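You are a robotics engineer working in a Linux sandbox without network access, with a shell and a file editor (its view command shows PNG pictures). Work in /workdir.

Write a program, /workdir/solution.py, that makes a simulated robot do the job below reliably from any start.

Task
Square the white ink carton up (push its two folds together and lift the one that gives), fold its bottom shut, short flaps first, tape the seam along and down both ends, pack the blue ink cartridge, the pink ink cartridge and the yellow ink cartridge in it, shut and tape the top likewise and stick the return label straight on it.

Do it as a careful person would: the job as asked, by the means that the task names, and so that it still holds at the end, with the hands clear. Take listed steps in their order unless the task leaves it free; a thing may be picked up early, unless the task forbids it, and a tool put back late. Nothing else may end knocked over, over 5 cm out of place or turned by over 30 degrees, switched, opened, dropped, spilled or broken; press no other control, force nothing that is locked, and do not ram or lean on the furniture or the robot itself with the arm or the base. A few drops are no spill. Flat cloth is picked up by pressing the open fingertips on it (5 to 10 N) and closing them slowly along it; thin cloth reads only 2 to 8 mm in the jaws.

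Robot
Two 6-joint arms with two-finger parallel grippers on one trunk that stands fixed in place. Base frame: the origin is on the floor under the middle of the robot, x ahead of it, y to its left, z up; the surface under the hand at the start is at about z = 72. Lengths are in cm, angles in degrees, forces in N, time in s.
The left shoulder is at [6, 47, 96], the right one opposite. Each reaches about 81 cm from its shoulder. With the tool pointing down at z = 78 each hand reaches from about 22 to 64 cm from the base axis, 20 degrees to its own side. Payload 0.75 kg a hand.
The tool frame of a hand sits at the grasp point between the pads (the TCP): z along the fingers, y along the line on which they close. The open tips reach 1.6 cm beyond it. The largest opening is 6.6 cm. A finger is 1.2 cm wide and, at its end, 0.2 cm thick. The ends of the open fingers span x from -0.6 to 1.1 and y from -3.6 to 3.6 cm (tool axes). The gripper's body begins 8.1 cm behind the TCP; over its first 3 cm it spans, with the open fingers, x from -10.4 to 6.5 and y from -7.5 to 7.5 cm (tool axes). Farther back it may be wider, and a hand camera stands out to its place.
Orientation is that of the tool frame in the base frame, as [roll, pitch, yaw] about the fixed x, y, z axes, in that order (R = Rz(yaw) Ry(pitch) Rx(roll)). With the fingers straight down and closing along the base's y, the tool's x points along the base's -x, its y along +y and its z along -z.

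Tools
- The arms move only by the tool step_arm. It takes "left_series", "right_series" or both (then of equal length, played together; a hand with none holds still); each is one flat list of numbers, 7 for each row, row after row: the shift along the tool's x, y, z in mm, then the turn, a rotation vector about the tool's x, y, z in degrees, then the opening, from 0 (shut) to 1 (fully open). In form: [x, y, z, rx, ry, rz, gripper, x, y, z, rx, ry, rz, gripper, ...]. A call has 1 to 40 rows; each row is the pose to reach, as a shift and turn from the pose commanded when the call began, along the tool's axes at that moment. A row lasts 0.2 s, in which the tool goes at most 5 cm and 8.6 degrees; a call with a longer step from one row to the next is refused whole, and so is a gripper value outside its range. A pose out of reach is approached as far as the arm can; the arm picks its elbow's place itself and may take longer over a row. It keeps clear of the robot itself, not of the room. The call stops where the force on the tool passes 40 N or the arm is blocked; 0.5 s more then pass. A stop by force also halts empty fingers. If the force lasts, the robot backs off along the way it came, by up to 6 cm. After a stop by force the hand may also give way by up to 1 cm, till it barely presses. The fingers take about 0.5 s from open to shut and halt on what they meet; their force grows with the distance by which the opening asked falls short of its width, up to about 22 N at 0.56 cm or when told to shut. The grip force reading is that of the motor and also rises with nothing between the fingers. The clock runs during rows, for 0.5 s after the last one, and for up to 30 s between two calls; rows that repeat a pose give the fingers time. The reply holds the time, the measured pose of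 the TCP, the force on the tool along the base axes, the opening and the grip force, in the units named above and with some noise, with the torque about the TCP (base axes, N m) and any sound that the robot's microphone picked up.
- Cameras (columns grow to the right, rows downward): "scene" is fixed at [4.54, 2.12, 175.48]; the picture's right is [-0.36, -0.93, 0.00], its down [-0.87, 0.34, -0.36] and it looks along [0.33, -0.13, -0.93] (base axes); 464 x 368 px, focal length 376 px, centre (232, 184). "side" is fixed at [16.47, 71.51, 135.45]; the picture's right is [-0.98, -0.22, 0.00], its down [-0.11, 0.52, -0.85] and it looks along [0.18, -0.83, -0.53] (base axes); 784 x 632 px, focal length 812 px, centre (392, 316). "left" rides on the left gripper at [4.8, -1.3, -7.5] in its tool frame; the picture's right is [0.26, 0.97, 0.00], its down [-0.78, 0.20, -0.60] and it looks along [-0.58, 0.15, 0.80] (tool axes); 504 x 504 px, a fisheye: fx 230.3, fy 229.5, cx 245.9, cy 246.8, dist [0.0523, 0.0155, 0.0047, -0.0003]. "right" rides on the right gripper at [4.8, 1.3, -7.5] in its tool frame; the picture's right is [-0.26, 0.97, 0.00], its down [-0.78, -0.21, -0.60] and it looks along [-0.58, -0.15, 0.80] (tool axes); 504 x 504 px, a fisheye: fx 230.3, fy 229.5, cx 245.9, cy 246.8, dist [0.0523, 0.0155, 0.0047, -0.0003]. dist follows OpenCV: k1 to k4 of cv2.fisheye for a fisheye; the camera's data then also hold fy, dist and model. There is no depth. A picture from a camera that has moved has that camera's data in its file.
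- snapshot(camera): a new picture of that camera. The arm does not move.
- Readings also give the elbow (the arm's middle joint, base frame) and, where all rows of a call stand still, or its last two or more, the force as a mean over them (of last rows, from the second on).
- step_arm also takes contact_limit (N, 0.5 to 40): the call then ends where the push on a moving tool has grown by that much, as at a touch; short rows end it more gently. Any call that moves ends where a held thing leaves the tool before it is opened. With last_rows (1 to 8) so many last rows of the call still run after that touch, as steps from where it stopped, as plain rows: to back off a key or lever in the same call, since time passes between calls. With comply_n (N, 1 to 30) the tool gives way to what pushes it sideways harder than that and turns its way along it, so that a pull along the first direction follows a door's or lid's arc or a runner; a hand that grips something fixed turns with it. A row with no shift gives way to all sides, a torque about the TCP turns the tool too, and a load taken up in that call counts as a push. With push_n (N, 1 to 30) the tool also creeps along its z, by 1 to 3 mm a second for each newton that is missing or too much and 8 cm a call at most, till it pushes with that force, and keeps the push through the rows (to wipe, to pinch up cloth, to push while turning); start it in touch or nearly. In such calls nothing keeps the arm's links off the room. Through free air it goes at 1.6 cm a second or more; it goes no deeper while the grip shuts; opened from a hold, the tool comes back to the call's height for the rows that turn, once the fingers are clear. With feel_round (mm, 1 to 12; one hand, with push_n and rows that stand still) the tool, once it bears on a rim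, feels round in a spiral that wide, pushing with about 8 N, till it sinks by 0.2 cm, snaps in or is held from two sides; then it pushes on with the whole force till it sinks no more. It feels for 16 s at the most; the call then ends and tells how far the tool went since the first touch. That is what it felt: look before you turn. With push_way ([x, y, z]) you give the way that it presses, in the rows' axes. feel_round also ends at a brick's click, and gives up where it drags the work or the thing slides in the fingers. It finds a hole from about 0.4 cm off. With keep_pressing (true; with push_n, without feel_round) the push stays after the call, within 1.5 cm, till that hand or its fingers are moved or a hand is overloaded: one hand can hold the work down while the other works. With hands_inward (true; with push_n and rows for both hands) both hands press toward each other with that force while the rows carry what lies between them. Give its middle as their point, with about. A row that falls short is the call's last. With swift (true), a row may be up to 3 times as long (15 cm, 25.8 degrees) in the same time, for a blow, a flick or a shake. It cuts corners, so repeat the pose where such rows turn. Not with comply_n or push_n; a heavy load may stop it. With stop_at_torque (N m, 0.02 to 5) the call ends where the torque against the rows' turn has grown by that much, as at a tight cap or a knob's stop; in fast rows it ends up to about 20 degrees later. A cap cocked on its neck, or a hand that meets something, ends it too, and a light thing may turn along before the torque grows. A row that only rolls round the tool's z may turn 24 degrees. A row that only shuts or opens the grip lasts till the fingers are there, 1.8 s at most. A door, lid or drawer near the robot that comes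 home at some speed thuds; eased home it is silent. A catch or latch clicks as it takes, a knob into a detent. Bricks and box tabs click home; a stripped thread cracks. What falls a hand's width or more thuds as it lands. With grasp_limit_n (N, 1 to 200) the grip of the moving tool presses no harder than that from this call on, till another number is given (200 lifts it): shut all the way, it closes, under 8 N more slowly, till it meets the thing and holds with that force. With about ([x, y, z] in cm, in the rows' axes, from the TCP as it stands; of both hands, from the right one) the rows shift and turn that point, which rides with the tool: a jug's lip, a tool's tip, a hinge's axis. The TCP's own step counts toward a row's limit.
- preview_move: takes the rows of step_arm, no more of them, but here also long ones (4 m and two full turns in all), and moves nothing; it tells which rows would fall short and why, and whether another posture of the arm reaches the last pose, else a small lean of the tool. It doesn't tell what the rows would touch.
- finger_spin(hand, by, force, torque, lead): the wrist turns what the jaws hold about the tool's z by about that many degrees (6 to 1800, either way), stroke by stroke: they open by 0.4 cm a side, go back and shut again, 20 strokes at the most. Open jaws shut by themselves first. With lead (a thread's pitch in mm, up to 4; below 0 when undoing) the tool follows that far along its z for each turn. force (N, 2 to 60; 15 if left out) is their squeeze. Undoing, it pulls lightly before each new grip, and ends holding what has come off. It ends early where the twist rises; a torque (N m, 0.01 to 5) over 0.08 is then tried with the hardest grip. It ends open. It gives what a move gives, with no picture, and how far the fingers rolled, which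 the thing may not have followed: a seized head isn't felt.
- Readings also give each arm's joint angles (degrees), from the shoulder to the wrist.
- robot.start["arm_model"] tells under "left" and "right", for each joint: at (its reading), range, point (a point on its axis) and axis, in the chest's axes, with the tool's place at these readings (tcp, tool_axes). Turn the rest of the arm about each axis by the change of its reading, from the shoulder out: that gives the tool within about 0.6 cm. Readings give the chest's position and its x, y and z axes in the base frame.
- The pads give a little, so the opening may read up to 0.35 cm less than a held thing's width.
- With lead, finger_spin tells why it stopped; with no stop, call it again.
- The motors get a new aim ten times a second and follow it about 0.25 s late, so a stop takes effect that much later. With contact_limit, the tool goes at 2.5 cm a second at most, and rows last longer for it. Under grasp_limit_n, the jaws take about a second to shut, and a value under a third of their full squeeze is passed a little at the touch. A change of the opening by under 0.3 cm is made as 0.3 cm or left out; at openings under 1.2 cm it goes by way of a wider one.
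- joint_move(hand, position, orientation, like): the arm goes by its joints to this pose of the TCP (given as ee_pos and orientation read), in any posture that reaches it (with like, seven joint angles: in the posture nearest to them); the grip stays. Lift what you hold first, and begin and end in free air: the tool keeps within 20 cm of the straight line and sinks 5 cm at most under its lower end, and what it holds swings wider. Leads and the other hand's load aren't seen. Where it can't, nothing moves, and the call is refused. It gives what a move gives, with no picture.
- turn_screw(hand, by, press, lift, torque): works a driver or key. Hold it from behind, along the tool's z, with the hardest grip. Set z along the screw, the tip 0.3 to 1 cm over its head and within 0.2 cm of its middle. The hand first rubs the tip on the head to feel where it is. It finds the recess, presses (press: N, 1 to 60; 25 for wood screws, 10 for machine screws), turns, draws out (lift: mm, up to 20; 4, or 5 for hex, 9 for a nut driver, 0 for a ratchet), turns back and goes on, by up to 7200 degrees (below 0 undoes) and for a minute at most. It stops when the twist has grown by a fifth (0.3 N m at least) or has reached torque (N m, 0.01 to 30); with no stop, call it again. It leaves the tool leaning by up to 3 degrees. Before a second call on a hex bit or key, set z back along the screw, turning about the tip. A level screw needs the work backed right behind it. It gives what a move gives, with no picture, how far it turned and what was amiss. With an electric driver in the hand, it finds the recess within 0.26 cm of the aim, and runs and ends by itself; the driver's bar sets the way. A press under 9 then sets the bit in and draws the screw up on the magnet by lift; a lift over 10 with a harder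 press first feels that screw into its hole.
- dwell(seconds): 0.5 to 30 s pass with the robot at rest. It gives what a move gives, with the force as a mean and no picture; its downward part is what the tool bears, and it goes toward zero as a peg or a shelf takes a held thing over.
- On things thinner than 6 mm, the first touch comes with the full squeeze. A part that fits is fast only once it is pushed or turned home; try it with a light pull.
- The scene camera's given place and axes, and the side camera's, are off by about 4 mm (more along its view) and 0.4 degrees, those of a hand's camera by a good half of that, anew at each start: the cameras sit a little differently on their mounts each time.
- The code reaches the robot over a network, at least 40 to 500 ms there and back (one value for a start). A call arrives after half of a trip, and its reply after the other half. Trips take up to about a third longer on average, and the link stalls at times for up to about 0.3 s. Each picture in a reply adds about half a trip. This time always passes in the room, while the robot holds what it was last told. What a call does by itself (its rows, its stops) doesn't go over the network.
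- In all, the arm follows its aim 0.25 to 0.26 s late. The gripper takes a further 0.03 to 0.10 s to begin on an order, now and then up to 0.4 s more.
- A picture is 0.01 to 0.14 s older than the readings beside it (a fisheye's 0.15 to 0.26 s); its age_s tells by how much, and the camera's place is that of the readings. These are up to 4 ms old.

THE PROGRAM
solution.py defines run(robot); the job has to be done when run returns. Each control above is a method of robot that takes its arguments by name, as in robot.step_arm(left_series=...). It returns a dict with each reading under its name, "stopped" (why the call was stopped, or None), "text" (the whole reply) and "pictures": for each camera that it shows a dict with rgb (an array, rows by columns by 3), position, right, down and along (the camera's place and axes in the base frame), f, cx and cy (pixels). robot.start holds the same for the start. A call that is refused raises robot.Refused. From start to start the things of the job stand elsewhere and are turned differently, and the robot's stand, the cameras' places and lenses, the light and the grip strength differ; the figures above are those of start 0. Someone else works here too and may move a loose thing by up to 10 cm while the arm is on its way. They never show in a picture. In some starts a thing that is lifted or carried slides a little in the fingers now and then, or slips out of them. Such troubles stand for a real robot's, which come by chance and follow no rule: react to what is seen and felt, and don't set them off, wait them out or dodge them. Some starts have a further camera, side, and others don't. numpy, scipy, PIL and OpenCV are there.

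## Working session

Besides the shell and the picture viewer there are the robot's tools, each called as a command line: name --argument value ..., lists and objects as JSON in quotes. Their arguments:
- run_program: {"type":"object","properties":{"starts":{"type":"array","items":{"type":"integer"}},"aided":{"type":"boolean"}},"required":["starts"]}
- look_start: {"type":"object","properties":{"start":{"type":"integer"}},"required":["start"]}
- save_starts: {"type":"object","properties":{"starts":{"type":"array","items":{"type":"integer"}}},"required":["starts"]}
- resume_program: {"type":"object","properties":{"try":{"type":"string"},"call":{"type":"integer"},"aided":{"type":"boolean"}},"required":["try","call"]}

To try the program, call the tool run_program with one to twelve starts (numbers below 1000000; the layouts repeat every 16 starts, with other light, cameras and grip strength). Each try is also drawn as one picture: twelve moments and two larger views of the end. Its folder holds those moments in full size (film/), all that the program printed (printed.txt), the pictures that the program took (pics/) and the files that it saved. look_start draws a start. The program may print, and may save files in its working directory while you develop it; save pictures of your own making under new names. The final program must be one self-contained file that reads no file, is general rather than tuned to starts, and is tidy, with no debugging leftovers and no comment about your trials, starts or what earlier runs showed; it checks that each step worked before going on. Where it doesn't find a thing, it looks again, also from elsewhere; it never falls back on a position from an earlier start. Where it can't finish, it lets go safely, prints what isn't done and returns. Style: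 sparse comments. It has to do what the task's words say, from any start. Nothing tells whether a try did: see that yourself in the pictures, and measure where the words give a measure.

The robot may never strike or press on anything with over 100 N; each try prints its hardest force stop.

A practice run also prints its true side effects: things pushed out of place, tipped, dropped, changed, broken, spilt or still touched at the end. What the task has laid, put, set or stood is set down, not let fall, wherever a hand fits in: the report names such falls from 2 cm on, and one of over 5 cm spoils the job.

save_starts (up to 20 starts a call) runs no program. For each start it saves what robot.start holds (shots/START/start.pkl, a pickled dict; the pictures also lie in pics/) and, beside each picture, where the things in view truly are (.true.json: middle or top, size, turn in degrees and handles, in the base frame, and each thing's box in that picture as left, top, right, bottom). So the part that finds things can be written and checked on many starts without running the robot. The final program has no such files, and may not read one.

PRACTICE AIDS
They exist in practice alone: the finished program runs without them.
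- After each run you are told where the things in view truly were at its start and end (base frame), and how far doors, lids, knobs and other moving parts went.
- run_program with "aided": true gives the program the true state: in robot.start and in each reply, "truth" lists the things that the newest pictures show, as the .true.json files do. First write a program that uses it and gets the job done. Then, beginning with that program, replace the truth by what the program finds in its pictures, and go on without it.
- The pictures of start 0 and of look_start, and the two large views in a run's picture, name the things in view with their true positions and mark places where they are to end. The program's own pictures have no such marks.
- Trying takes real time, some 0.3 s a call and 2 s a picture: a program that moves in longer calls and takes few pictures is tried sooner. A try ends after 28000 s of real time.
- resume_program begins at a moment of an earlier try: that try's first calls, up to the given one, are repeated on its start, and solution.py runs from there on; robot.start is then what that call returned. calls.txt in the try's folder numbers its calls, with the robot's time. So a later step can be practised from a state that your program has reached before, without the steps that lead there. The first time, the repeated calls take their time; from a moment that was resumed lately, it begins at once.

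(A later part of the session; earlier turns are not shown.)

```bash
cd /workdir; cat dev/rig.py
```

```text
NOTHING = np.zeros((0, 3))
SOFTNESS = np.array([0.33, 0.29, 0.16, 0.8, 0.5, 3])


def toward(azimuth, tilt, roll=0):
    """Fingers leaning from straight down toward an azimuth; at roll 0 the housing is on top."""
    return rot(Z, azimuth) @ rot(Y, -tilt) @ np.diag([-1., 1, -1]) @ rot(Z, roll)


def tip_pose(p, R, point=TIP):
    return pose(np.asarray(p, float) - R @ point, R)


def strain(hand, paths, near):
    """How badly an arm follows each of some paths of poses, and the joint angles to begin with."""
    Q, spare = postures(hand, paths)
    cost = (overrun(Q, 8) + 0.1 * overrun(Q, 30)).sum(-1).max(-1) / 3 + np.maximum(0, 25 - np.abs(Q[..., 4])).max(-1) / 15
    cost += (3 * np.maximum(0, 1.5 - spare) + 0.1 * np.maximum(0, 5 - spare)).max(-1)
    cost += 20 * (np.abs(np.diff(Q, axis=-2)) > 150).any((-1, -2)) + np.abs(Q[..., 0, :] - near).sum(-1) / 1000
    side = cost.argmin(0)
    return cost.min(0), np.where(side[..., None], Q[1, ..., 0, :], Q[0, ..., 0, :])


def best_joints(hand, path, near):
    """Joint angles for the first of some poses, in the posture that serves them all."""
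    path = path if isinstance(path, list) else [path]
    return strain(hand, np.array([blend(A, B, s) for A, B in zip(path, path[1:]) for s in (0, 0.25, 0.5, 0.75)] + path[-1:]), near)[1]


def choose(rig, options, make, boxes, opening=0, spared=4, dislike=None, margin=1.5, cargo=None):
    """The option whose paths of poses suit the arms best and leave the hands most room, and what it costs."""
    options = list(options)
    made = [make(*option) for option in options]
    paths = {hand: np.array([path[hand] for path in made]) for hand in made[0]}
    cost = sum(strain(hand, P, rig.arms[hand].aim)[0] for hand, P in paths.items())
    cost = cost + [dislike(*option) if dislike else 0 for option in options]
    skin = hull(opening, spared) if cargo is None else np.vstack([hull(opening, spared), cargo])
    best, least = 0, math.inf
    for batch in np.array_split(np.argsort(cost), math.ceil(len(cost) / 30)):
        if cost[batch[0]] >= least:
            break
        total = cost[batch]
        for P in paths.values():
            points = skin @ P[batch, :, :3, :3].swapaxes(-1, -2) + P[batch, :, None, :3, 3]
            room = np.array([clearance(points, box).min(-1) for box in boxes])
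            total = total + np.maximum(0, margin - room).max(0) + 3 * np.maximum(0, 0.4 - room).sum(0)
        if total.min() < least:
            best, least = batch[total.argmin()], total.min()
    explain(rig, make, options[best], least, made[best], boxes, skin)  #D
    return options[best], least


def overrun(q, margin=0):
    return np.maximum(0, np.maximum(LIMITS[:, 0] + margin - q, q - LIMITS[:, 1] + margin))


class Arm:
    def __init__(self, hand):
        self.hand = hand
        self.offset, self.bias = np.zeros(6), np.zeros(6)
        self.mount = np.eye(4)
        self.grip = 1.
        self.point, self.push = TIP, np.zeros(3)
        self.load_at, self.load = TIP, 0.
        self.cargo = NOTHING

    def read(self, reply):
        get = lambda key: reply[f'{self.hand}_{key}']
        self.reading = pose(get('ee_pos'), Rotation.from_euler('xyz', get('orientation'), degrees=True).as_matrix())
        self.angles = np.delete(get('joint angles'), 2) * MIRROR[self.hand]
        self.opening, self.force = get('opening'), np.array(get('force'))

    def restart(self):
        self.sent, self.aim, self.push = self.reading.copy(), self.q, np.zeros(3)

    @property
    def q(self):
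        return self.angles + self.offset

    @property
    def at(self):
        return chain(self.hand, self.q)[0] @ inverse(chain(self.hand, self.angles)[0]) @ self.reading

    @property
    def goal(self):
        return chain(self.hand, self.aim)[0]

    @property
    def tip(self):
        return apply(self.at, TIP)

    @property
    def lag(self):
        return apply(self.goal, TIP) - self.tip

    def boxes(self):
        tool, points, _ = chain(self.hand, self.q)
        links = [span([-4, -4, -3], [4, 4, 33], pose(a, aim(b - a, Y))) for a, b in zip(points[1:3], points[2:4])]
        return hand_boxes(tool) + links

    def command(self, q, sense, push):
        """The pose to ask for, so that the joints get to q against friction, droop, load and push."""
        T, points, axes = chain(self.hand, q)
        moments = np.cross(apply(T, self.point) - points, push) + np.cross(apply(T, self.load_at) - points, self.load * Z)
        give = SOFTNESS * (moments * axes).sum(1) / 100
        lever = np.linalg.norm((apply(T, [0, 0, -8]) - SHOULDER[self.hand])[:2]) / 30
        friction = np.array([0.15, 0.15 + 0.55 * lever, 0.39, 0.18, 0.25, 0.18])
        droop = np.array([-0.1, 0.85 - 0.8 * lever, -0.1, 0, 0, 0])
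        return chain(self.hand, q - self.offset + self.bias + droop + give + sense * friction)[0]


class Rig:
    def __init__(self, robot):
        self.robot = robot
        self.arms = {hand: Arm(hand) for hand in HANDS}
        self.left, self.right = self.arms.values()
        self.scene_fix = np.eye(4)
        self.things, self.held, self.way_back, self.doubted, self.home = {}, None, None, None, None
        self.sounds, self.count = [], collections.Counter()
        self.read(robot.start)
        for arm in self.arms.values():
            arm.restart()

    def read(self, reply):
        self.reply = reply
        self.sounds += re.findall(r'heard:(.*)', reply['text'])
        for arm in self.arms.values():
            arm.read(reply)
        return reply

    def plan(self, goals, speed, turn):
        """Joint rows through lists of goals: poses are reached in a line, joint angles by the joints."""
        rows = [{hand: self.arms[hand].aim for hand in goals}]
        for k in range(max(map(len, goals.values()))):
            first = rows[-1]
            ends = {hand: path[min(k, len(path) - 1)] for hand, path in goals.items()}
            starts = {hand: chain(hand, q)[0] for hand, q in first.items()}
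            done, stride = 0., 1.
            while done < 1 - 1e-9:
                stride = min(stride * 1.5, 1 - done)
                for _ in range(12):
                    row, load = {}, 0
                    for hand, end in ends.items():
                        last, s = rows[-1][hand], done + stride
                        if end.ndim == 1:
                            row[hand] = first[hand] + s * (end - first[hand])
                        else:
                            row[hand] = solve_joints(hand, blend(starts[hand], end, s), last)
                        shift, angle = gap(chain(hand, last)[0], chain(hand, row[hand])[0])
                        load = max(load, shift / speed, angle / turn, np.abs(row[hand] - last).max() / 13)
                    if load <= 1:
                        break
                    stride *= max(0.3, 0.97 / load)
                done += stride
                rows.append(row)
        return rows

    def go(self, speed=2.5, turn=6., hold=2, grip=None, ease=False, push=None, options=None, **goals):
        """Moves one hand or both; tells whether all of the way was gone. With ease the jaws move in step with it."""
        rows = self.plan({hand: g if isinstance(g, list) else [g] for hand, g in goals.items()}, speed, turn)
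        return self.follow(rows, hold, grip, ease, push, options)

    def follow(self, rows, hold=2, grip=None, ease=False, push=None, options=None):
        arms, moving = [self.arms[hand] for hand in rows[0]], len(rows) - 1
        changes = [(push or {}).get(arm.hand, arm.push) - arm.push for arm in arms]
        ramp = max(1, math.ceil(np.linalg.norm(changes, axis=1).max() / 4))
        rows += [rows[-1]] * (max(0, ramp - moving) + max(1, 2 * hold))
        senses, steps = np.zeros((len(arms), 6)), []
        for k, (last, row) in enumerate(zip(rows, rows[1:]), 1):
            senses = np.clip(senses + [(row[hand] - last[hand]) / 0.12 for hand in row], -1, 1) * (k < len(rows) - 1)
            steps.append([])
            for arm, sense, change in zip(arms, senses, changes):
                force = arm.push + change * min(1, k / ramp)
                opening = np.interp(k if ease else moving, [0, moving], [arm.grip, (grip or {}).get(arm.hand, arm.grip)])
                steps[-1].append((arm.command(row[arm.hand], sense, force), row[arm.hand], force, opening))
        return self.play(arms, steps, options or {})

    def play(self, arms, steps, options):
        """Sends steps of pose, joints, push and opening; goes on after stops that only tell of jaws losing touch."""
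        for _ in range(12):
            rows, last = [], [arm.sent for arm in arms]
            for step in steps:
                parts = 1 + int(np.max([np.divide(gap(T, end[0]), [4.8, 8.4]) for T, end in zip(last, step)]))
                rows += [[(blend(T, end[0], (i + 1) / parts), *end[1:]) for T, end in zip(last, step)] for i in range(parts)]
                last = [end[0] for end in step]
            series = {}
            for arm, column in zip(arms, zip(*rows[:40])):
                moves = [(inverse(arm.sent) @ T, opening) for T, _, _, opening in column]
                series[arm.hand + '_series'] = [round(float(v), 4) for D, opening in moves for v in (*D[:3, 3] * 10, *rotvec(D[:3, :3]), opening)]
            reply = self.read(self.robot.step_arm(**series, **options))
            short = re.search(r'out of reach.*?row (\d+)', reply['text'])
            slipped = re.search(r'stopped in row (\d+).*held thing left', reply['text'])
            done = int((slipped or short)[1]) if slipped or short else min(40, len(rows))
            for arm, reached in zip(arms, rows[done - 1]):
                arm.sent, arm.aim, arm.push, arm.grip = reached
                if reply['stopped']:
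                    arm.restart()
                elif np.abs(arm.q - arm.aim).max() > 25:
                    arm.aim = solve_joints(arm.hand, arm.goal, arm.q)
            if short or reply['stopped'] and not slipped:
                return False
            steps = rows[max(0, done - 2):] if slipped or reply['stopped'] else rows[done:]
            if not steps:
                return True
        return False

    def swing(self, grip=None, speed=3.5, **goals):
        """Goes by the joints, round what is in the way, to joint angles, a pose or the first of some poses."""
        ends = {hand: g if np.shape(g) == (6,) else best_joints(hand, g, self.arms[hand].aim) for hand, g in goals.items()}
        for part in (1, 0.5, 0.3):
            self.travel(ends, grip, part * speed)
            if max(np.abs(self.arms[hand].q - end).max() for hand, end in ends.items()) < 12:
                return
        raise Again('an arm did not get where it should')

    def travel(self, ends, grip, speed):
        paths = {}
        for hand, end in ends.items():
            other = self.arms[HANDS[hand == 'left']]
            boxes = self.room()
            for q in (other.aim, ends.get(other.hand, other.aim)):
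                boxes += hand_boxes(chain(other.hand, q)[0])
            paths[hand] = route(self.arms[hand], end, boxes)
        count = max(map(len, paths.values()))
        rows = self.plan({hand: path if len(path) == count else np.linspace(self.arms[hand].aim, path[0], count + 1)[1:] for hand, path in paths.items()}, speed, 7.5)
        straight = lambda row: [hand for hand in row if abs(row[hand][4]) < 12]
        runs = [list(run) for _, run in itertools.groupby(rows, key=lambda row: bool(straight(row)))]
        for run, after in zip(runs, [*runs[1:], rows[-1:]]):
            if straight(run[0]):
                for hand in {hand for row in run for hand in straight(row)}:
                    self.cross(self.arms[hand], after[0][hand])
            elif not self.follow([{hand: self.arms[hand].aim for hand in paths}, *run], grip=grip):
                return

    def cross(self, arm, q):
        """Near a straight wrist the arm can't follow poses, so it is led by its joints."""
        T = arm.command(q, 0, arm.push)
        try:
            self.read(self.robot.joint_move(hand=arm.hand, position=T[:3, 3].tolist(), like=np.insert((q - arm.offset) * MIRROR[arm.hand], 2, 0).tolist(),
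                                            orientation=Rotation.from_matrix(T[:3, :3]).as_euler('xyz', degrees=True).tolist()))
            arm.sent, arm.aim = T, q
        except self.robot.Refused:
            print('  !! refused')  #D
            self.go(**{arm.hand: q})

    def boxes(self, *but):
        return [thing.box() for name, thing in self.things.items() if name not in (*but, self.held)]

    def room(self, *but):
        return FURNITURE + self.boxes(*but)

    def wait(self, seconds):
        self.read(self.robot.dwell(seconds=seconds))

    def heard(self, sound):
        """How often a sound was heard since last asked."""
        count = sum(len(re.findall(r'\b' + sound, line)) for line in self.sounds)
        self.sounds = [line.replace(sound, '') for line in self.sounds]
        return count

    def jaws(self, wait=3, options=None, **openings):
        return self.go(hold=wait, grip=openings, options=options, **{hand: self.arms[hand].aim for hand in openings})

    def learn(self, *hands):
        """In free air: takes what the joints still lack as their bias."""
        for hand in hands:
            arm = self.arms[hand]
            if np.abs(arm.aim - arm.q).max() < 4:
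                arm.bias, arm.aim = arm.bias + arm.aim - arm.q, arm.q

    def picture(self, camera):
        return self.placed(camera, self.robot.snapshot(camera=camera)['pictures'][camera])

    def placed(self, name, picture):
        camera = Camera(picture)
        camera.name = name
        if name in HANDS:
            arm = self.arms[name]
            camera.angles = arm.angles
            camera.in_hand = inverse(chain(name, arm.angles)[0]) @ camera.T
            camera.T = chain(name, arm.q)[0] @ arm.mount @ camera.in_hand
        else:
            camera.T = camera.T @ self.scene_fix
        return camera


def hull(opening, spared=0):
    """Points on the surface of a hand, in its tool frame, save for so many cm of the fingertips."""
    points = [[0.35 + edge * (0.55 + 0.32 * back), side * (3.3 * opening + 0.2 + 0.38 * back), 1.6 - back]
              for back in np.arange(spared, 7.5, 1.2) for edge in (-1, 0, 1) for side in (-1, 1)]
    return np.vstack([points, *[box_points(box, 2.2) for box in HAND_PARTS]])


def clearance(points, box):
    frame, half = box
    outside = np.abs(apply(inverse(frame), points)) - half
    return (np.linalg.norm(np.maximum(outside, 0), axis=-1) + np.minimum(outside.max(-1), 0)).min(-1)


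def span(low, high, frame=np.eye(4)):
    low, high = np.asarray(low, float), np.asarray(high, float)
    return frame @ pose((low + high) / 2), (high - low) / 2


def box_points(box, step=4):
    frame, half = box
    grid = np.meshgrid(*[np.linspace(-h, h, 1 + math.ceil(2 * h / step)) for h in half])
    points = np.stack(grid, -1).reshape(-1, 3)
    return apply(frame, points[(np.abs(points) > half - 1e-6).any(1)])


FURNITURE = [span([-35, -70, 76.5], [15, 70, 83.5]), span([0, -150, 0], [150, 150, TABLE]), span([-35, -36, 83.5], [15, 36, 97])]
HAND_PARTS = [span([-2.7, -7.6, -10.2], [2, 7.6, -7.4]), span([-11, -2.2, -13.5], [-4, 2.2, -9]), span([4.3, -2.2, -10], [6.5, 2.2, -7]),
              span([-2, -2, -22], [2, 2, -12])]
HAND_BOXES = [span([-2, -4, -7], [2.5, 4, 1.6]), span([-11, -7.5, -14], [6.5, 7.5, -7]), span([-3, -3, -25], [3, 3, -14])]


def hand_boxes(T):
    return [(T @ frame, half) for frame, half in HAND_BOXES]


def bodies(hand, Q, points):
    """Where points of a hand, and its forearm, are at many sets of joint angles."""
    Q = np.atleast_2d(Q)
    turned = lambda axes, *angles: Rotation.from_euler(axes, np.column_stack(angles), degrees=True).as_matrix()
    elbow = SHOULDER[hand] + turned('ZY', Q[:, 0], Q[:, 1] + CRANK)[..., 2] * UPPER
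    fore = turned('ZY', Q[:, 0], Q[:, 1] + Q[:, 2] - 90)
    tool = fore @ turned('XYX', *Q[:, 3:].T) @ TOOL_AT_ZERO
    tcp = elbow + fore[..., 0] * FORE + tool[..., 2] * HAND
    sleeve = np.array([[x, y, z] for x in (12, 18, 24, 30) for y in (-2.5, 2.5) for z in (-2.5, 2.5)])
    return np.concatenate([points @ tool.transpose(0, 2, 1) + tcp[:, None], sleeve @ fore.transpose(0, 2, 1) + elbow[:, None]], 1)


def route(arm, end, boxes, margin=2.5):
    """Joint angles by way of which an arm gets to others with the most room."""
    start, points = arm.aim, np.vstack([hull(arm.grip)[::2], arm.cargo])
    room = lambda P: np.array([clearance(P, box) for box in boxes])
    rims = bodies(arm.hand, [start, end], points)
    at_rims = room(rims)

    def lack(path):
        Q = np.vstack([np.linspace(a, b, 2 + int(np.abs(b - a).max() / 5)) for a, b in zip([start, *path], path)])
        P = bodies(arm.hand, Q, points)
        away = np.linalg.norm(P[:, None] - rims, axis=-1).max(-1)
        needed = np.minimum(margin, (at_rims[:, None] - 0.3 + 0.1 * away).min(-1))
        return (needed - room(P)).max()

    random = np.random.default_rng(0)
    best, least = [end], lack([end])
    for reach in (8, 16, 28, 45):
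        vias = start + (end - start) * random.uniform([0, 0.5], [0.5, 1], (50, 2))[..., None]
        vias += reach * (random.normal(size=(50, 2, 6)) * [0.5, 0.4, 0.5, 0.3, 0.6, 0.3] + [0, -0.8, 0, 0, 0, 0])
        paths = [[*np.clip(via, LIMITS[:, 0] + 8, LIMITS[:, 1] - 8), end] for via in vias]
        for path in sorted(paths, key=lambda path: np.abs(np.diff([start, *path], axis=0)).max(1).sum()):
            if least <= 0:
                return best
            if (found := lack(path)) < least:
                best, least = path, found
    print('  !! no route', arm.hand, least)  #D
    return best
```

```bash
cd /workdir; cat dev/things.py; cat dev/e56.py; cat dev/e55.py; cat dev/dbg.py
```

```text
HALF, CARD, FLAP, LENGTH = np.array([11.15, 7.68]), 0.35, 7.5, 12.55
RIM = {'down': 17.4, 'up': 9.95}
WORKING, FOLDING, CLEAR = np.array([[42., -9, 143], [40, -6.5, 128], [49.5, 6, 0]])
SPOT = WORKING[:2]
OTHER = {'left': 'right', 'right': 'left', 'short': 'long', 'long': 'short'}
FACING = {'left': np.eye(4), 'right': pose(R=rot(Z, 180))}
ORIENTATIONS = [(azimuth, tilt, roll) for azimuth in range(0, 360, 15) for tilt in (0, 13, 22, 31, 40, 50, 60)
                for roll in range(0, 360, 30) if tilt or not roll]
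KINDS, WIDTH = ('short', 'long'), {'short': HALF[1], 'long': HALF[0]}
CARTRIDGE, LABEL = np.array([1.5, 4.5, 2.6]), np.array([5.7, 3.8])
COLOURS = ('blue', 'pink', 'yellow')
CARTRIDGES = [colour + ' cartridge' for colour in COLOURS]


class Failed(Exception):
    pass


    """A step is to be begun anew."""


class Thing:
    """Something that stands or lies on the table, placed by x, y, yaw and perhaps further numbers."""
    height, spread, yaws, marks, view = TABLE, [3, 3, 8], range(0, 360, 15), 0, None

    def __init__(self, x, y, yaw):
        self.numbers, self.frame = np.array([x, y, yaw]), placed(x, y, self.height, yaw)

    def at(self, numbers):
        return type(self)(*numbers)

    def box(self):
        return self.frame @ self.body[0], self.body[1]

    def solids(self):
        return [corners(self.box())]

    def cover(self):
        return [self.box()]

    def seen(self, view):
        return view.pale

    def guesses(self):
        return [self.numbers]

    def found(self, rig, view, wide=False):
        """The thing as a view shows it, near this place or anywhere; None if it doesn't."""
        known = view.free(rig, [box for name in set(self.hiders) & set(rig.things) - {self.name, rig.held} for box in rig.things[name].cover()])
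        starts = [[*x[:2], yaw, *x[3:]] for x in self.guesses() for yaw in (self.yaws if wide else x[2] + np.array([0, -10, 10]))]
        seen = closed(self.seen(view) * known, view.pixels(self.marks / 2))
        area, quality, x = view.locate(seen, known, lambda x: self.at(x).solids(), starts, self.spread, 45 if wide else 12)
        thing = self.at(x)
        thing.view, thing.area = view, area
        thing.quality = rig.fitted = quality  #D
        return thing if quality > 0.5 else None


class Leaflet(Thing):
    name, yaws, hiders = 'leaflet', range(-30, 31, 15), ()
    body = span([0, -21.1, 0], [0.3, 21.1, 29.7], pose(R=rot(Y, 30)))


class Label(Thing):
    """The label on its feeder, x from its free end into the feeder."""
    name, height, yaws, marks, hiders = 'label', 79.5, range(-60, 61, 15), 2, ('leaflet', 'carton')
    body = span([-5.7, -6, -7.5], [8.6, 6, 0])

    def at(self, numbers):
        return Label(*numbers[:2], wrap(numbers[2], 180))

    def solids(self):
        return [corners(span([*-LABEL, 0], [*LABEL, 0], self.frame))]

    def seen(self, view):
        return view.pale * ramp(view.bright, 0.55, 0.85)


class Gun(Thing):
    """The lying tape gun; its frame is in the roller, x away from the handle."""
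    name, height, hiders = 'gun', 74.9, ('leaflet', 'carton')
    body = span([-29.5, -1.2, -2.9], [1.2, 11.3, 2.9])

    def solids(self):
        return [apply(self.frame, part) for part in GUN_BLUE]

    def cover(self):
        return [span([-29.4, 2, -1.5], [-15, 8, 1.5], self.frame), span([-15.5, 1, -2.6], [-5.5, 11, 2.6], self.frame), span([-6, -1, -2.6], [1, 4, 2.6], self.frame)]

    def seen(self, view):
        return view.tints['blue']


class Cartridge(Thing):
    height, yaws, marks, body = TABLE + CARTRIDGE[2], range(0, 180, 20), 0.8, span(-CARTRIDGE, CARTRIDGE)
    hiders = ('leaflet', 'label', 'carton', 'gun', *CARTRIDGES)

    def __init__(self, colour, *numbers):
        super().__init__(*numbers)
        self.colour, self.name = colour, colour + ' cartridge'

    def at(self, numbers):
        return Cartridge(self.colour, *numbers)

    def seen(self, view):
        own = view.tints[self.colour]
        rest = np.maximum(view.pale, ramp(-view.bright, -0.36, -0.26)) * (1 + own - sum(view.tints.values()))
        return np.maximum(own, rest * grown(blur(own, 1) > 0.4, view.pixels(3)))


class Flat(Thing):
    """The lying carton: its frame is under the middle of the wall that stays on the table, x along the folds."""
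    name, spread, yaws, hiders = 'carton', [3, 3, 8, 12], range(-45, 46, 9), ('leaflet', 'label', 'gun', *CARTRIDGES)

    def __init__(self, x, y, yaw, skew=2.):
        super().__init__(x, y, yaw)
        self.numbers, self.skew = np.array([x, y, yaw, skew]), abs(skew)

    def rise(self, skew=None):
        return np.array([0, -15 * cos(skew or self.skew), 0.35 + 15 * sin(skew or self.skew)])

    def box(self):
        return span([-LENGTH, self.rise()[1] - 11.2, 0], [LENGTH, 11.2, self.rise()[2] + CARD], self.frame)

    def solids(self):
        wall = corners(span([-LENGTH, -11.1, 0], [LENGTH, 11.1, CARD]))
        return [apply(self.frame, np.vstack([wall, wall + self.rise()]))]

    def guesses(self):
        return [[*self.numbers[:3], skew] for skew in (self.skew, 2, 35)]


class Carton(Thing):
    """The standing carton: its frame lies level with the short flaps' hinges, x toward the left hand's end."""
    name, yaws, hiders = 'carton', range(10, 190, 6), Flat.hiders

    def __init__(self, way, x, y, yaw, skew=90., *angles):
        self.way, self.middle, self.yaw, self.skew = way, np.array([x, y]), wrap(yaw - 100, 180) + 100, skew
        self.frame = placed(x, y, TABLE + RIM[way], self.yaw)
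        self.bent = dict(zip(itertools.product(HANDS, KINDS), angles or [0] * 4))

    @property
    def numbers(self):
        return np.array([*self.middle, self.yaw, self.skew, *self.bent.values()])

    @property
    def spread(self):
        return [3, 3, 8, 10 if self.way == 'down' else 3, *[0.05 if angle > 89 or abs(angle) < 1 else 12 for angle in self.bent.values()]]

    @property
    def marks(self):
        return 10 * (min(self.bent.values()) > 89)

    def at(self, numbers):
        return Carton(self.way, *numbers, *self.numbers[len(numbers):])

    def bend(self, **angles):
        self.bent.update({(hand, kind): angle for hand in HANDS for kind, angle in angles.items()})

    def hinge(self, hand, kind):
        """A flap's frame: x out of the carton, y along the hinge."""
        if kind == 'short':
            return self.frame @ FACING[hand] @ placed(HALF[0], 0, 0, self.skew - 90)
        side = -1 if self.yaw > 90 else 1
        return self.frame @ FACING[hand] @ placed(side * HALF[1] * cos(self.skew), side * HALF[1] * sin(self.skew), 0.4, side * 90)

    def flaps(self, *kinds):
        return [span([-CARD / 2, -WIDTH[kind], 0], [CARD / 2, WIDTH[kind], FLAP], self.hinge(hand, kind) @ pose(R=rot(Y, -angle)))
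                for (hand, kind), angle in self.bent.items() if kind in kinds]

    def walls(self):
        return [span([-CARD / 2, -WIDTH[kind], -RIM[self.way]], [CARD / 2, WIDTH[kind], 0], self.hinge(hand, kind)) for hand, kind in self.bent]

    def cover(self):
        return self.walls() + self.flaps(*KINDS)

    def solids(self):
        parts = [corners(box) for box in self.cover()]
        return parts + [np.vstack(parts[:4])] * (self.way == 'up')

    def box(self, flaps=True):
        out = 0.3 + flaps * FLAP * sin(-min(0, *self.bent.values()))
        above = flaps * (1 + FLAP * cos(min(90, *map(abs, self.bent.values()))))
        half = HALF * [1, sin(self.skew)] + [HALF[1] * abs(cos(self.skew)) + out, out]
        return span([*-half, -RIM[self.way]], [*half, above], self.frame)

    def beyond(self, hand, kind):
        """The other hand's half of the room."""
        return span([-40, -40, -20], [-WIDTH[OTHER[kind]] - 0.7, 40, 40], self.hinge(hand, kind))

    def guesses(self):
        return [self.numbers + np.eye(8)[3] * self.spread[3] * more for more in (0, -1, 1, -2, 2)]


LOOKOUTS = [np.array([waist, -8, 92, 0, 88, roll]) for waist, roll in ((20, 0), (45, 90), (0, -90))]


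def views(rig):
    """Views of the table: with the arms out of the way, then from the hands."""
    rig.swing(**PARKED)
    yield View(rig.picture('scene'))
    for angles in LOOKOUTS:
        rig.swing(**{hand: angles * MIRROR[hand] for hand in HANDS})
        yield from (View(rig.picture(hand)) for hand in HANDS)


def find(rig, *guesses):
    """Looks for a thing, which may be as any of the guesses has it, and notes where the others are now."""
    name = guesses[0].name
    rig.things[name] = guesses[0]
    for view in views(rig):
        for wide in (False, True):
            if fits := [thing for guess in guesses if (thing := guess.found(rig, view, wide))]:
                rig.things[name] = thing = max(fits, key=lambda thing: thing.area)
                for other in rig.things.values() if view.camera.name == 'scene' else ():
                    rig.things[other.name] = other is not thing and other.found(rig, view) or other
                report(rig, 'find', thing, guesses[0], wide)  #D
                return thing
            print('  !! not found', name, view.camera.name, wide, rig.fitted)  #D
    raise Failed(f'the {name} is not to be seen')


def apart(a, b):
    return np.linalg.norm(a.numbers[:2] - b.numbers[:2]) > 1.3 or abs(wrap(a.numbers[2] - b.numbers[2], 180)) > 8


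def confirm(rig, thing, camera='scene'):
    """Makes sure that a thing was not moved while the hands were on their way."""
    doubted, rig.doubted = rig.doubted, None
    if not doubted or doubted.name != thing.name or apart(doubted, thing):
        seen = thing.found(rig, View(rig.picture(camera)))
        report(rig, 'confirm', seen, thing, camera)  #D
        if not seen or apart(seen, thing):
            rig.doubted, rig.things[thing.name] = thing, seen or thing
            raise Again(f'the {thing.name} has moved')


def approach(rig, thing, opening, camera='scene', **paths):
    rig.swing(**paths, grip={hand: opening for hand in paths})
    rig.learn(*paths)
    confirm(rig, thing, camera)


def survey(rig):
    if not (calibrate(rig) or calibrate(rig)):
        raise Failed('the arms and cameras do not agree')
    view = next(views(rig))
    rig.table, middle = see_table(view), (45, 0, 0)
    for guess in (Leaflet(95, 0, 0), Flat(*middle), Label(50, 30, 0), Gun(60, -40, 0), *[Cartridge(colour, 45, -25, 0) for colour in COLOURS]):
        rig.things[guess.name] = guess.found(rig, view, wide=True) or find(rig, guess)
        report(rig, 'survey', rig.things[guess.name], guess, '')  #D
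    rig.home = rig.things['gun']
    return True
def run(robot):
    rig = Rig(robot).load('078_start0/ck_232.pkl')
    carton = rig.things['carton']
    top, end = shifted(carton.frame, 0.52 * Z), HALF[0] + CARD / 2 + ROLLER
    seam = Seam(rig, top)
    arm = rig.right
    carton.bend(short=90, long=90)
    rig.swing(right=[seam.pose([x, 0, z], lean) for x, z, lean in ((-end - 3, 6, -15), (-end, -5, -20), (0, 1, 15), (end, -5, 54))], speed=2.5)
    rig.learn('right')
    seam.look(seam.droop)
    def step(x, z, lean, way, n, still=0, **opt):
        goal = np.where(np.abs(way) > 0.5, seam.at, [x, 0, z])
        D = inverse(arm.at) @ seam.pose(goal, lean)
        count = 1 + int(gap(np.eye(4), D)[0] / 0.6)
        rows = [blend(np.eye(4), D, min(1, (k + 1) / count)) for k in range(count + still)]
        o = dict(push_n=n, push_way=[float(v) for v in top[:3, :3] @ way @ arm.at[:3, :3]]) if n else {}
        t = rig.reply['time_s']
        r = rig.read(robot.step_arm(right_series=[float(v) for D in rows for v in (*D[:3, 3] * 10, *rotvec(D[:3, :3]), 0)], **o, **opt))
        print('   dt %.1f' % (r['time_s'] - t), opt)
        seam.look(seam.droop)
        seam_report(seam, (x, z, lean), n * way)
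        rig.sounds = []
    seam.hover(-end - 0.6, -5.2, -22)
    step(-end, -5.2, -22, X, 2, 6)
    step(-end, -3.8, -22, X, 2, 2)
    step(-end, -2.4, -22, X, 3, 2)
    step(-end, -1, -22, X, 3, 2)
    step(-end - 0.8, -0.4, -22, 0 * X, 0, 2)
    step(-end - 0.5, 2, -15, 0 * X, 0, 2)
    step(-10.6, 2, 5, 0 * X, 0, 2)
    step(-10.6, 1.2, 5, -Z, 3, 6)
    rig.wait(1); seam.look(seam.droop); seam_report(seam, (0, 0, 0), 0 * X)
    step(-7.6, 1.2, 5, -Z, 3, 1)
    step(-4.6, 1.2, 8, -Z, 4, 1, keep_pressing=True)
    rig.wait(1); seam.look(seam.droop); seam_report(seam, (0, 0, 0), 0 * X)
    step(-2.6, 1.2, 8, -Z, 6, 1)
    step(-2.6, 2.5, 8, 0 * Z, 0, 2)
    arm.restart()
    rig.go(left=shifted(rig.left.goal, 8 * Z), push={'left': 0 * Z})
    rig.swing(left=PARKED['left'])
    rig.go(right=seam.pose([8, 0, 6], 35))
    base = arm.reading
    for place in ([42, -9, 143], [42, -12, 135], [44, -14, 128]):
        seam.frame = shifted(Carton('up', *place).frame, 0.52 * Z)
        for d in (47, 38):
            seam.hold = pose([0.35, 0, 0.5], rot(Y, -d) @ rot(X, 180)) @ pose([18.7, -3.25, 1.45])
            for lean in (56, 62):
                zs = (8, 4, 2, 0, -1, -2, -3, -4, -5, -6, -7)
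                path = [seam.pose([end, 0, z], lean) for z in zs]
                rows = [inverse(arm.sent) @ T for T in path]
                r = robot.preview_move(right_series=[float(v) for D in rows for v in (*D[:3, 3] * 10, *rotvec(D[:3, :3]), 0)])
                m = re.search(r'\(row (\d+): ([^;]*)', r['text'])
                print(place, d, lean, m and (zs[int(m[1]) - 1], m[2], apply(path[int(m[1]) - 1], [0, 0, -HAND]).round(1)))
def run(robot):
    for k, n in ((1, 9), (2, 6), (3, 4), (4, 3), (5, 10), (6, 4), (7, 4), (8, 3)):
        STEPS[k] = (*STEPS[k][:2], n)
    rig = Rig(robot)
    rig.has_side = 'side' in robot.start['pictures']
    for k, (name, step, rounds) in enumerate(STEPS):
        print('####', k, name)
        try: persist(rig, step, rounds)
        except Failed as why: return print('FAILED', why)
        if k in (3, 7): peek(rig)
        rig.save('after %d' % k)


import pickle, builtins, os, time
T0 = time.time()
np.set_printoptions(precision=2, suppress=True, linewidth=200)
_out = open('out.txt', 'w')
def print(*a, **k):
    builtins.print(*a, **k, file=_out, flush=True)
_Rig = Rig
class Rig(_Rig):
    calls = -1
    ignore = ()
    has_side = False
    quiet = False
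    last_truth = {}
    def read(self, r):
        self.calls += 1
        with open('replies.txt', 'a') as f: f.write('#%d\n' % self.calls + r['text'] + '\n\n')
        extra = [l[:170] for l in r['text'].split('\n') if l and not re.match(r'(left|right)_|chest|stops so far|time_s|(left|right) joints allow|picture|heard: (rip|snap)', l)]
        if extra and self.calls: print('  !!', self.calls, extra)
        return super().read(r)
    def plan(self, goals, speed, turn):
        rows = super().plan(goals, speed, turn)
        for h in goals:
            Q = np.array([r[h] for r in rows])
            if overrun(Q).any(): print('  !! limits', h, Q.min(0), Q.max(0))
            P = np.array([apply(chain(h, q)[0], hull(self.arms[h].grip)) for q in Q])
            boxes = {'platform': (pose([-10, 0, 80]), np.array([25, 70, 3.5]))}
            c = clearance(P, boxes['platform'])
            if c.min() < 0.3: print('  !! near platform', h, '%.1f' % c.min())
        return rows
    def snap(self, cam, tag):
        r = self.robot.snapshot(camera=cam)
        p = r['pictures'][cam]
        self.calls += 1
        self.last_truth = r
        pickle.dump(dict(cam=self.placed(cam, p).__dict__, pic=p, at={h: a.at for h, a in self.arms.items()}, q={h: a.q for h, a in self.arms.items()}, truth=r.get('truth')), open(f'{tag}_{cam}.pkl', 'wb'))
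        cv2.imwrite(f'{tag}_{cam}.png', p['rgb'][..., ::-1])
        return r
    def picture(self, cam):
        return self.placed(cam, self.snap(cam, 'p%03d' % (self.calls + 1))['pictures'][cam])
    def save(self, tag):
        more = {k: v for k, v in self.__dict__.items() if k not in ('robot', 'arms', 'left', 'right', 'reply', 'last_truth', 'things', 'home', 'doubted')}
        pack = lambda t: t and (type(t).__name__, {k: v for k, v in t.__dict__.items() if k != 'view'})
        pickle.dump(dict(arms={h: dict(a.__dict__) for h, a in self.arms.items()}, more=more, things={n: pack(t) for n, t in self.things.items()},
                         home=pack(self.home), doubted=pack(self.doubted)), open(f'ck_{self.calls}.pkl', 'wb'))
        print('ck', tag, self.calls, 't', round(self.reply['time_s']), 'real', round(time.time() - T0))
    def load(self, path):
        d = pickle.load(open('/workdir/runs/' + path, 'rb'))
        for h, a in self.arms.items():
            for k in set(d['arms'][h]) - {'reading', 'angles', 'opening', 'force'}: setattr(a, k, d['arms'][h][k])
        self.__dict__.update(d['more'])
        def unpack(p):
            if p:
                t = object.__new__(globals()[p[0]]); t.__dict__.update(p[1]); return t
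        self.things = {n: unpack(p) for n, p in d['things'].items()}
        self.home, self.doubted = unpack(d['home']), unpack(d['doubted'])
        return self
SHORT = {'left wall': 'LW', 'right wall': 'RW', 'back wall': 'BW', 'left bottom flap': 'lb', 'right bottom flap': 'rb', 'front bottom flap': 'fb', 'back bottom flap': 'bb', 'left top flap': 'lt', 'right top flap': 'rt', 'front top flap': 'ft', 'back top flap': 'bt'}
def state(r):
    s = ''
    for t in sorted(r.get('truth') or [], key=lambda t: t['name']):
        n = t['name'].replace('white ink carton', '').strip()
        if n in SHORT and round(t['now']) and n not in ('back wall', 'right wall'): s += ' %s=%d' % (SHORT[n], round(t['now']))
        elif n == '': s += ' C=%s/%d/%d' % (t['centre'], t['yaw'], t['tilt'])
    return s
def rep(rig, tag, cam=None, hands=HANDS, frame=np.eye(4)):
    r = rig.reply
    for c in (cam or '').split(): r = rig.snap(c, tag)
    f = lambda v, n=1: ','.join('%.*f' % (n, x) for x in v)
    print(tag, *['%s %s lag %s F %s |' % (h[0], f(apply(inverse(frame), rig.arms[h].tip)), f(rig.arms[h].lag @ frame[:3, :3]), f(rig.arms[h].force, 0)) for h in hands], state(r))
def thing(r, name):
    for t in r['truth']:
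        if t['name'] == name: return t
def gun_in_tool(rig, r):
    t = thing(r, 'blue tape gun')
    c, h = apply(inverse(rig.right.at), [t['centre'], t['handles'][0]])
    side = np.sign(c[1] - h[1])
    d = c - h
    u = unit([d[0], 0, d[2]])
    v = side * Y
    R = np.column_stack([u, v, np.cross(u, v)])
    a = math.degrees(math.atan2(d @ v, d @ u) - math.atan2(1.75, 9.35))
    R = R @ rot(Z, a)
    return pose(c - R @ [-13.75, 5.1, 0], R)
def trace(rig, tag, cam='scene'):
    if rig.quiet: cam = ''
    cam = ' '.join(c for c in cam.split() if c != 'side' or rig.has_side)
    rep(rig, '%03d%s' % (rig.calls, tag.replace(' ', '')), cam)
def report(rig, what, thing, guess, how):
    if thing is None: return print('  !!', what, guess.name, 'not seen %.2f' % rig.fitted)
    print(what, 'q%.2f' % thing.quality, compare(rig.last_truth.get('truth'), thing), '| off', ','.join('%.1f' % v for v in thing.numbers[:3] - guess.numbers[:3]), how or '')
def run_steps(rig, first=0, last=99):
    if not first: rig.has_side = 'side' in rig.robot.start['pictures']
    for k, (name, step, rounds) in enumerate(STEPS):
        if first <= k <= last:
            print('####', k, name)
            rig.step = k
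            try: persist(rig, step, rounds)
            except Failed as why: return print('FAILED', why)
            rig.save('after %d' % k)
def seam_report(seam, goal, push):
    rig = seam.rig
    G = inverse(seam.frame) @ rig.right.at @ seam.hold
    f = lambda v, n=1: ','.join('%.*f' % (n, x) for x in v)
    print(' %d %s p%s at %s ang %.0f,%.0f,%.0f' % (rig.calls, f(goal), f(push[::2], 0), f(seam.at), math.degrees(math.atan2(-G[0, 0], -G[2, 0])), math.degrees(math.asin(G[1, 0])), math.degrees(math.asin(G[1, 1]))),
          'lag', f(seam.lag), 'fit', f(rig.fitted[[0, 2, 3]], 0), f(rig.fitted[4:6]), '%.2f' % rig.fitted[6], 'o%.2f F' % rig.right.opening, f(rig.right.force @ seam.frame[:3, :3], 0), *''.join(rig.sounds).replace(',', '').split())
def peek(rig):
    """Pictures of both end walls."""
    carton = rig.things['carton']
    for hand in HANDS:
        F = carton.frame @ FACING[hand]
        def stages(d, az, tilt, roll):
            R = toward(az, tilt, roll)
            return {hand: [F @ tip_pose([11 + d, 0, 9], R)]}
        look = lambda d, az, tilt, roll: 5 * (1 - toward(az, tilt, roll) @ [-0.58, 0, 0.8] @ unit([-d, 0, -18]))
        option, cost = choose(rig, itertools.product((9, 12), range(0, 360, 30), (0, 20, 40), range(0, 360, 30)), stages, rig.room(), 1, dislike=look)
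        rig.swing(**stages(*option), grip={hand: 1})
        rig.snap(hand, '%03dpeek' % rig.calls)
        rig.swing(**PARKED)
```

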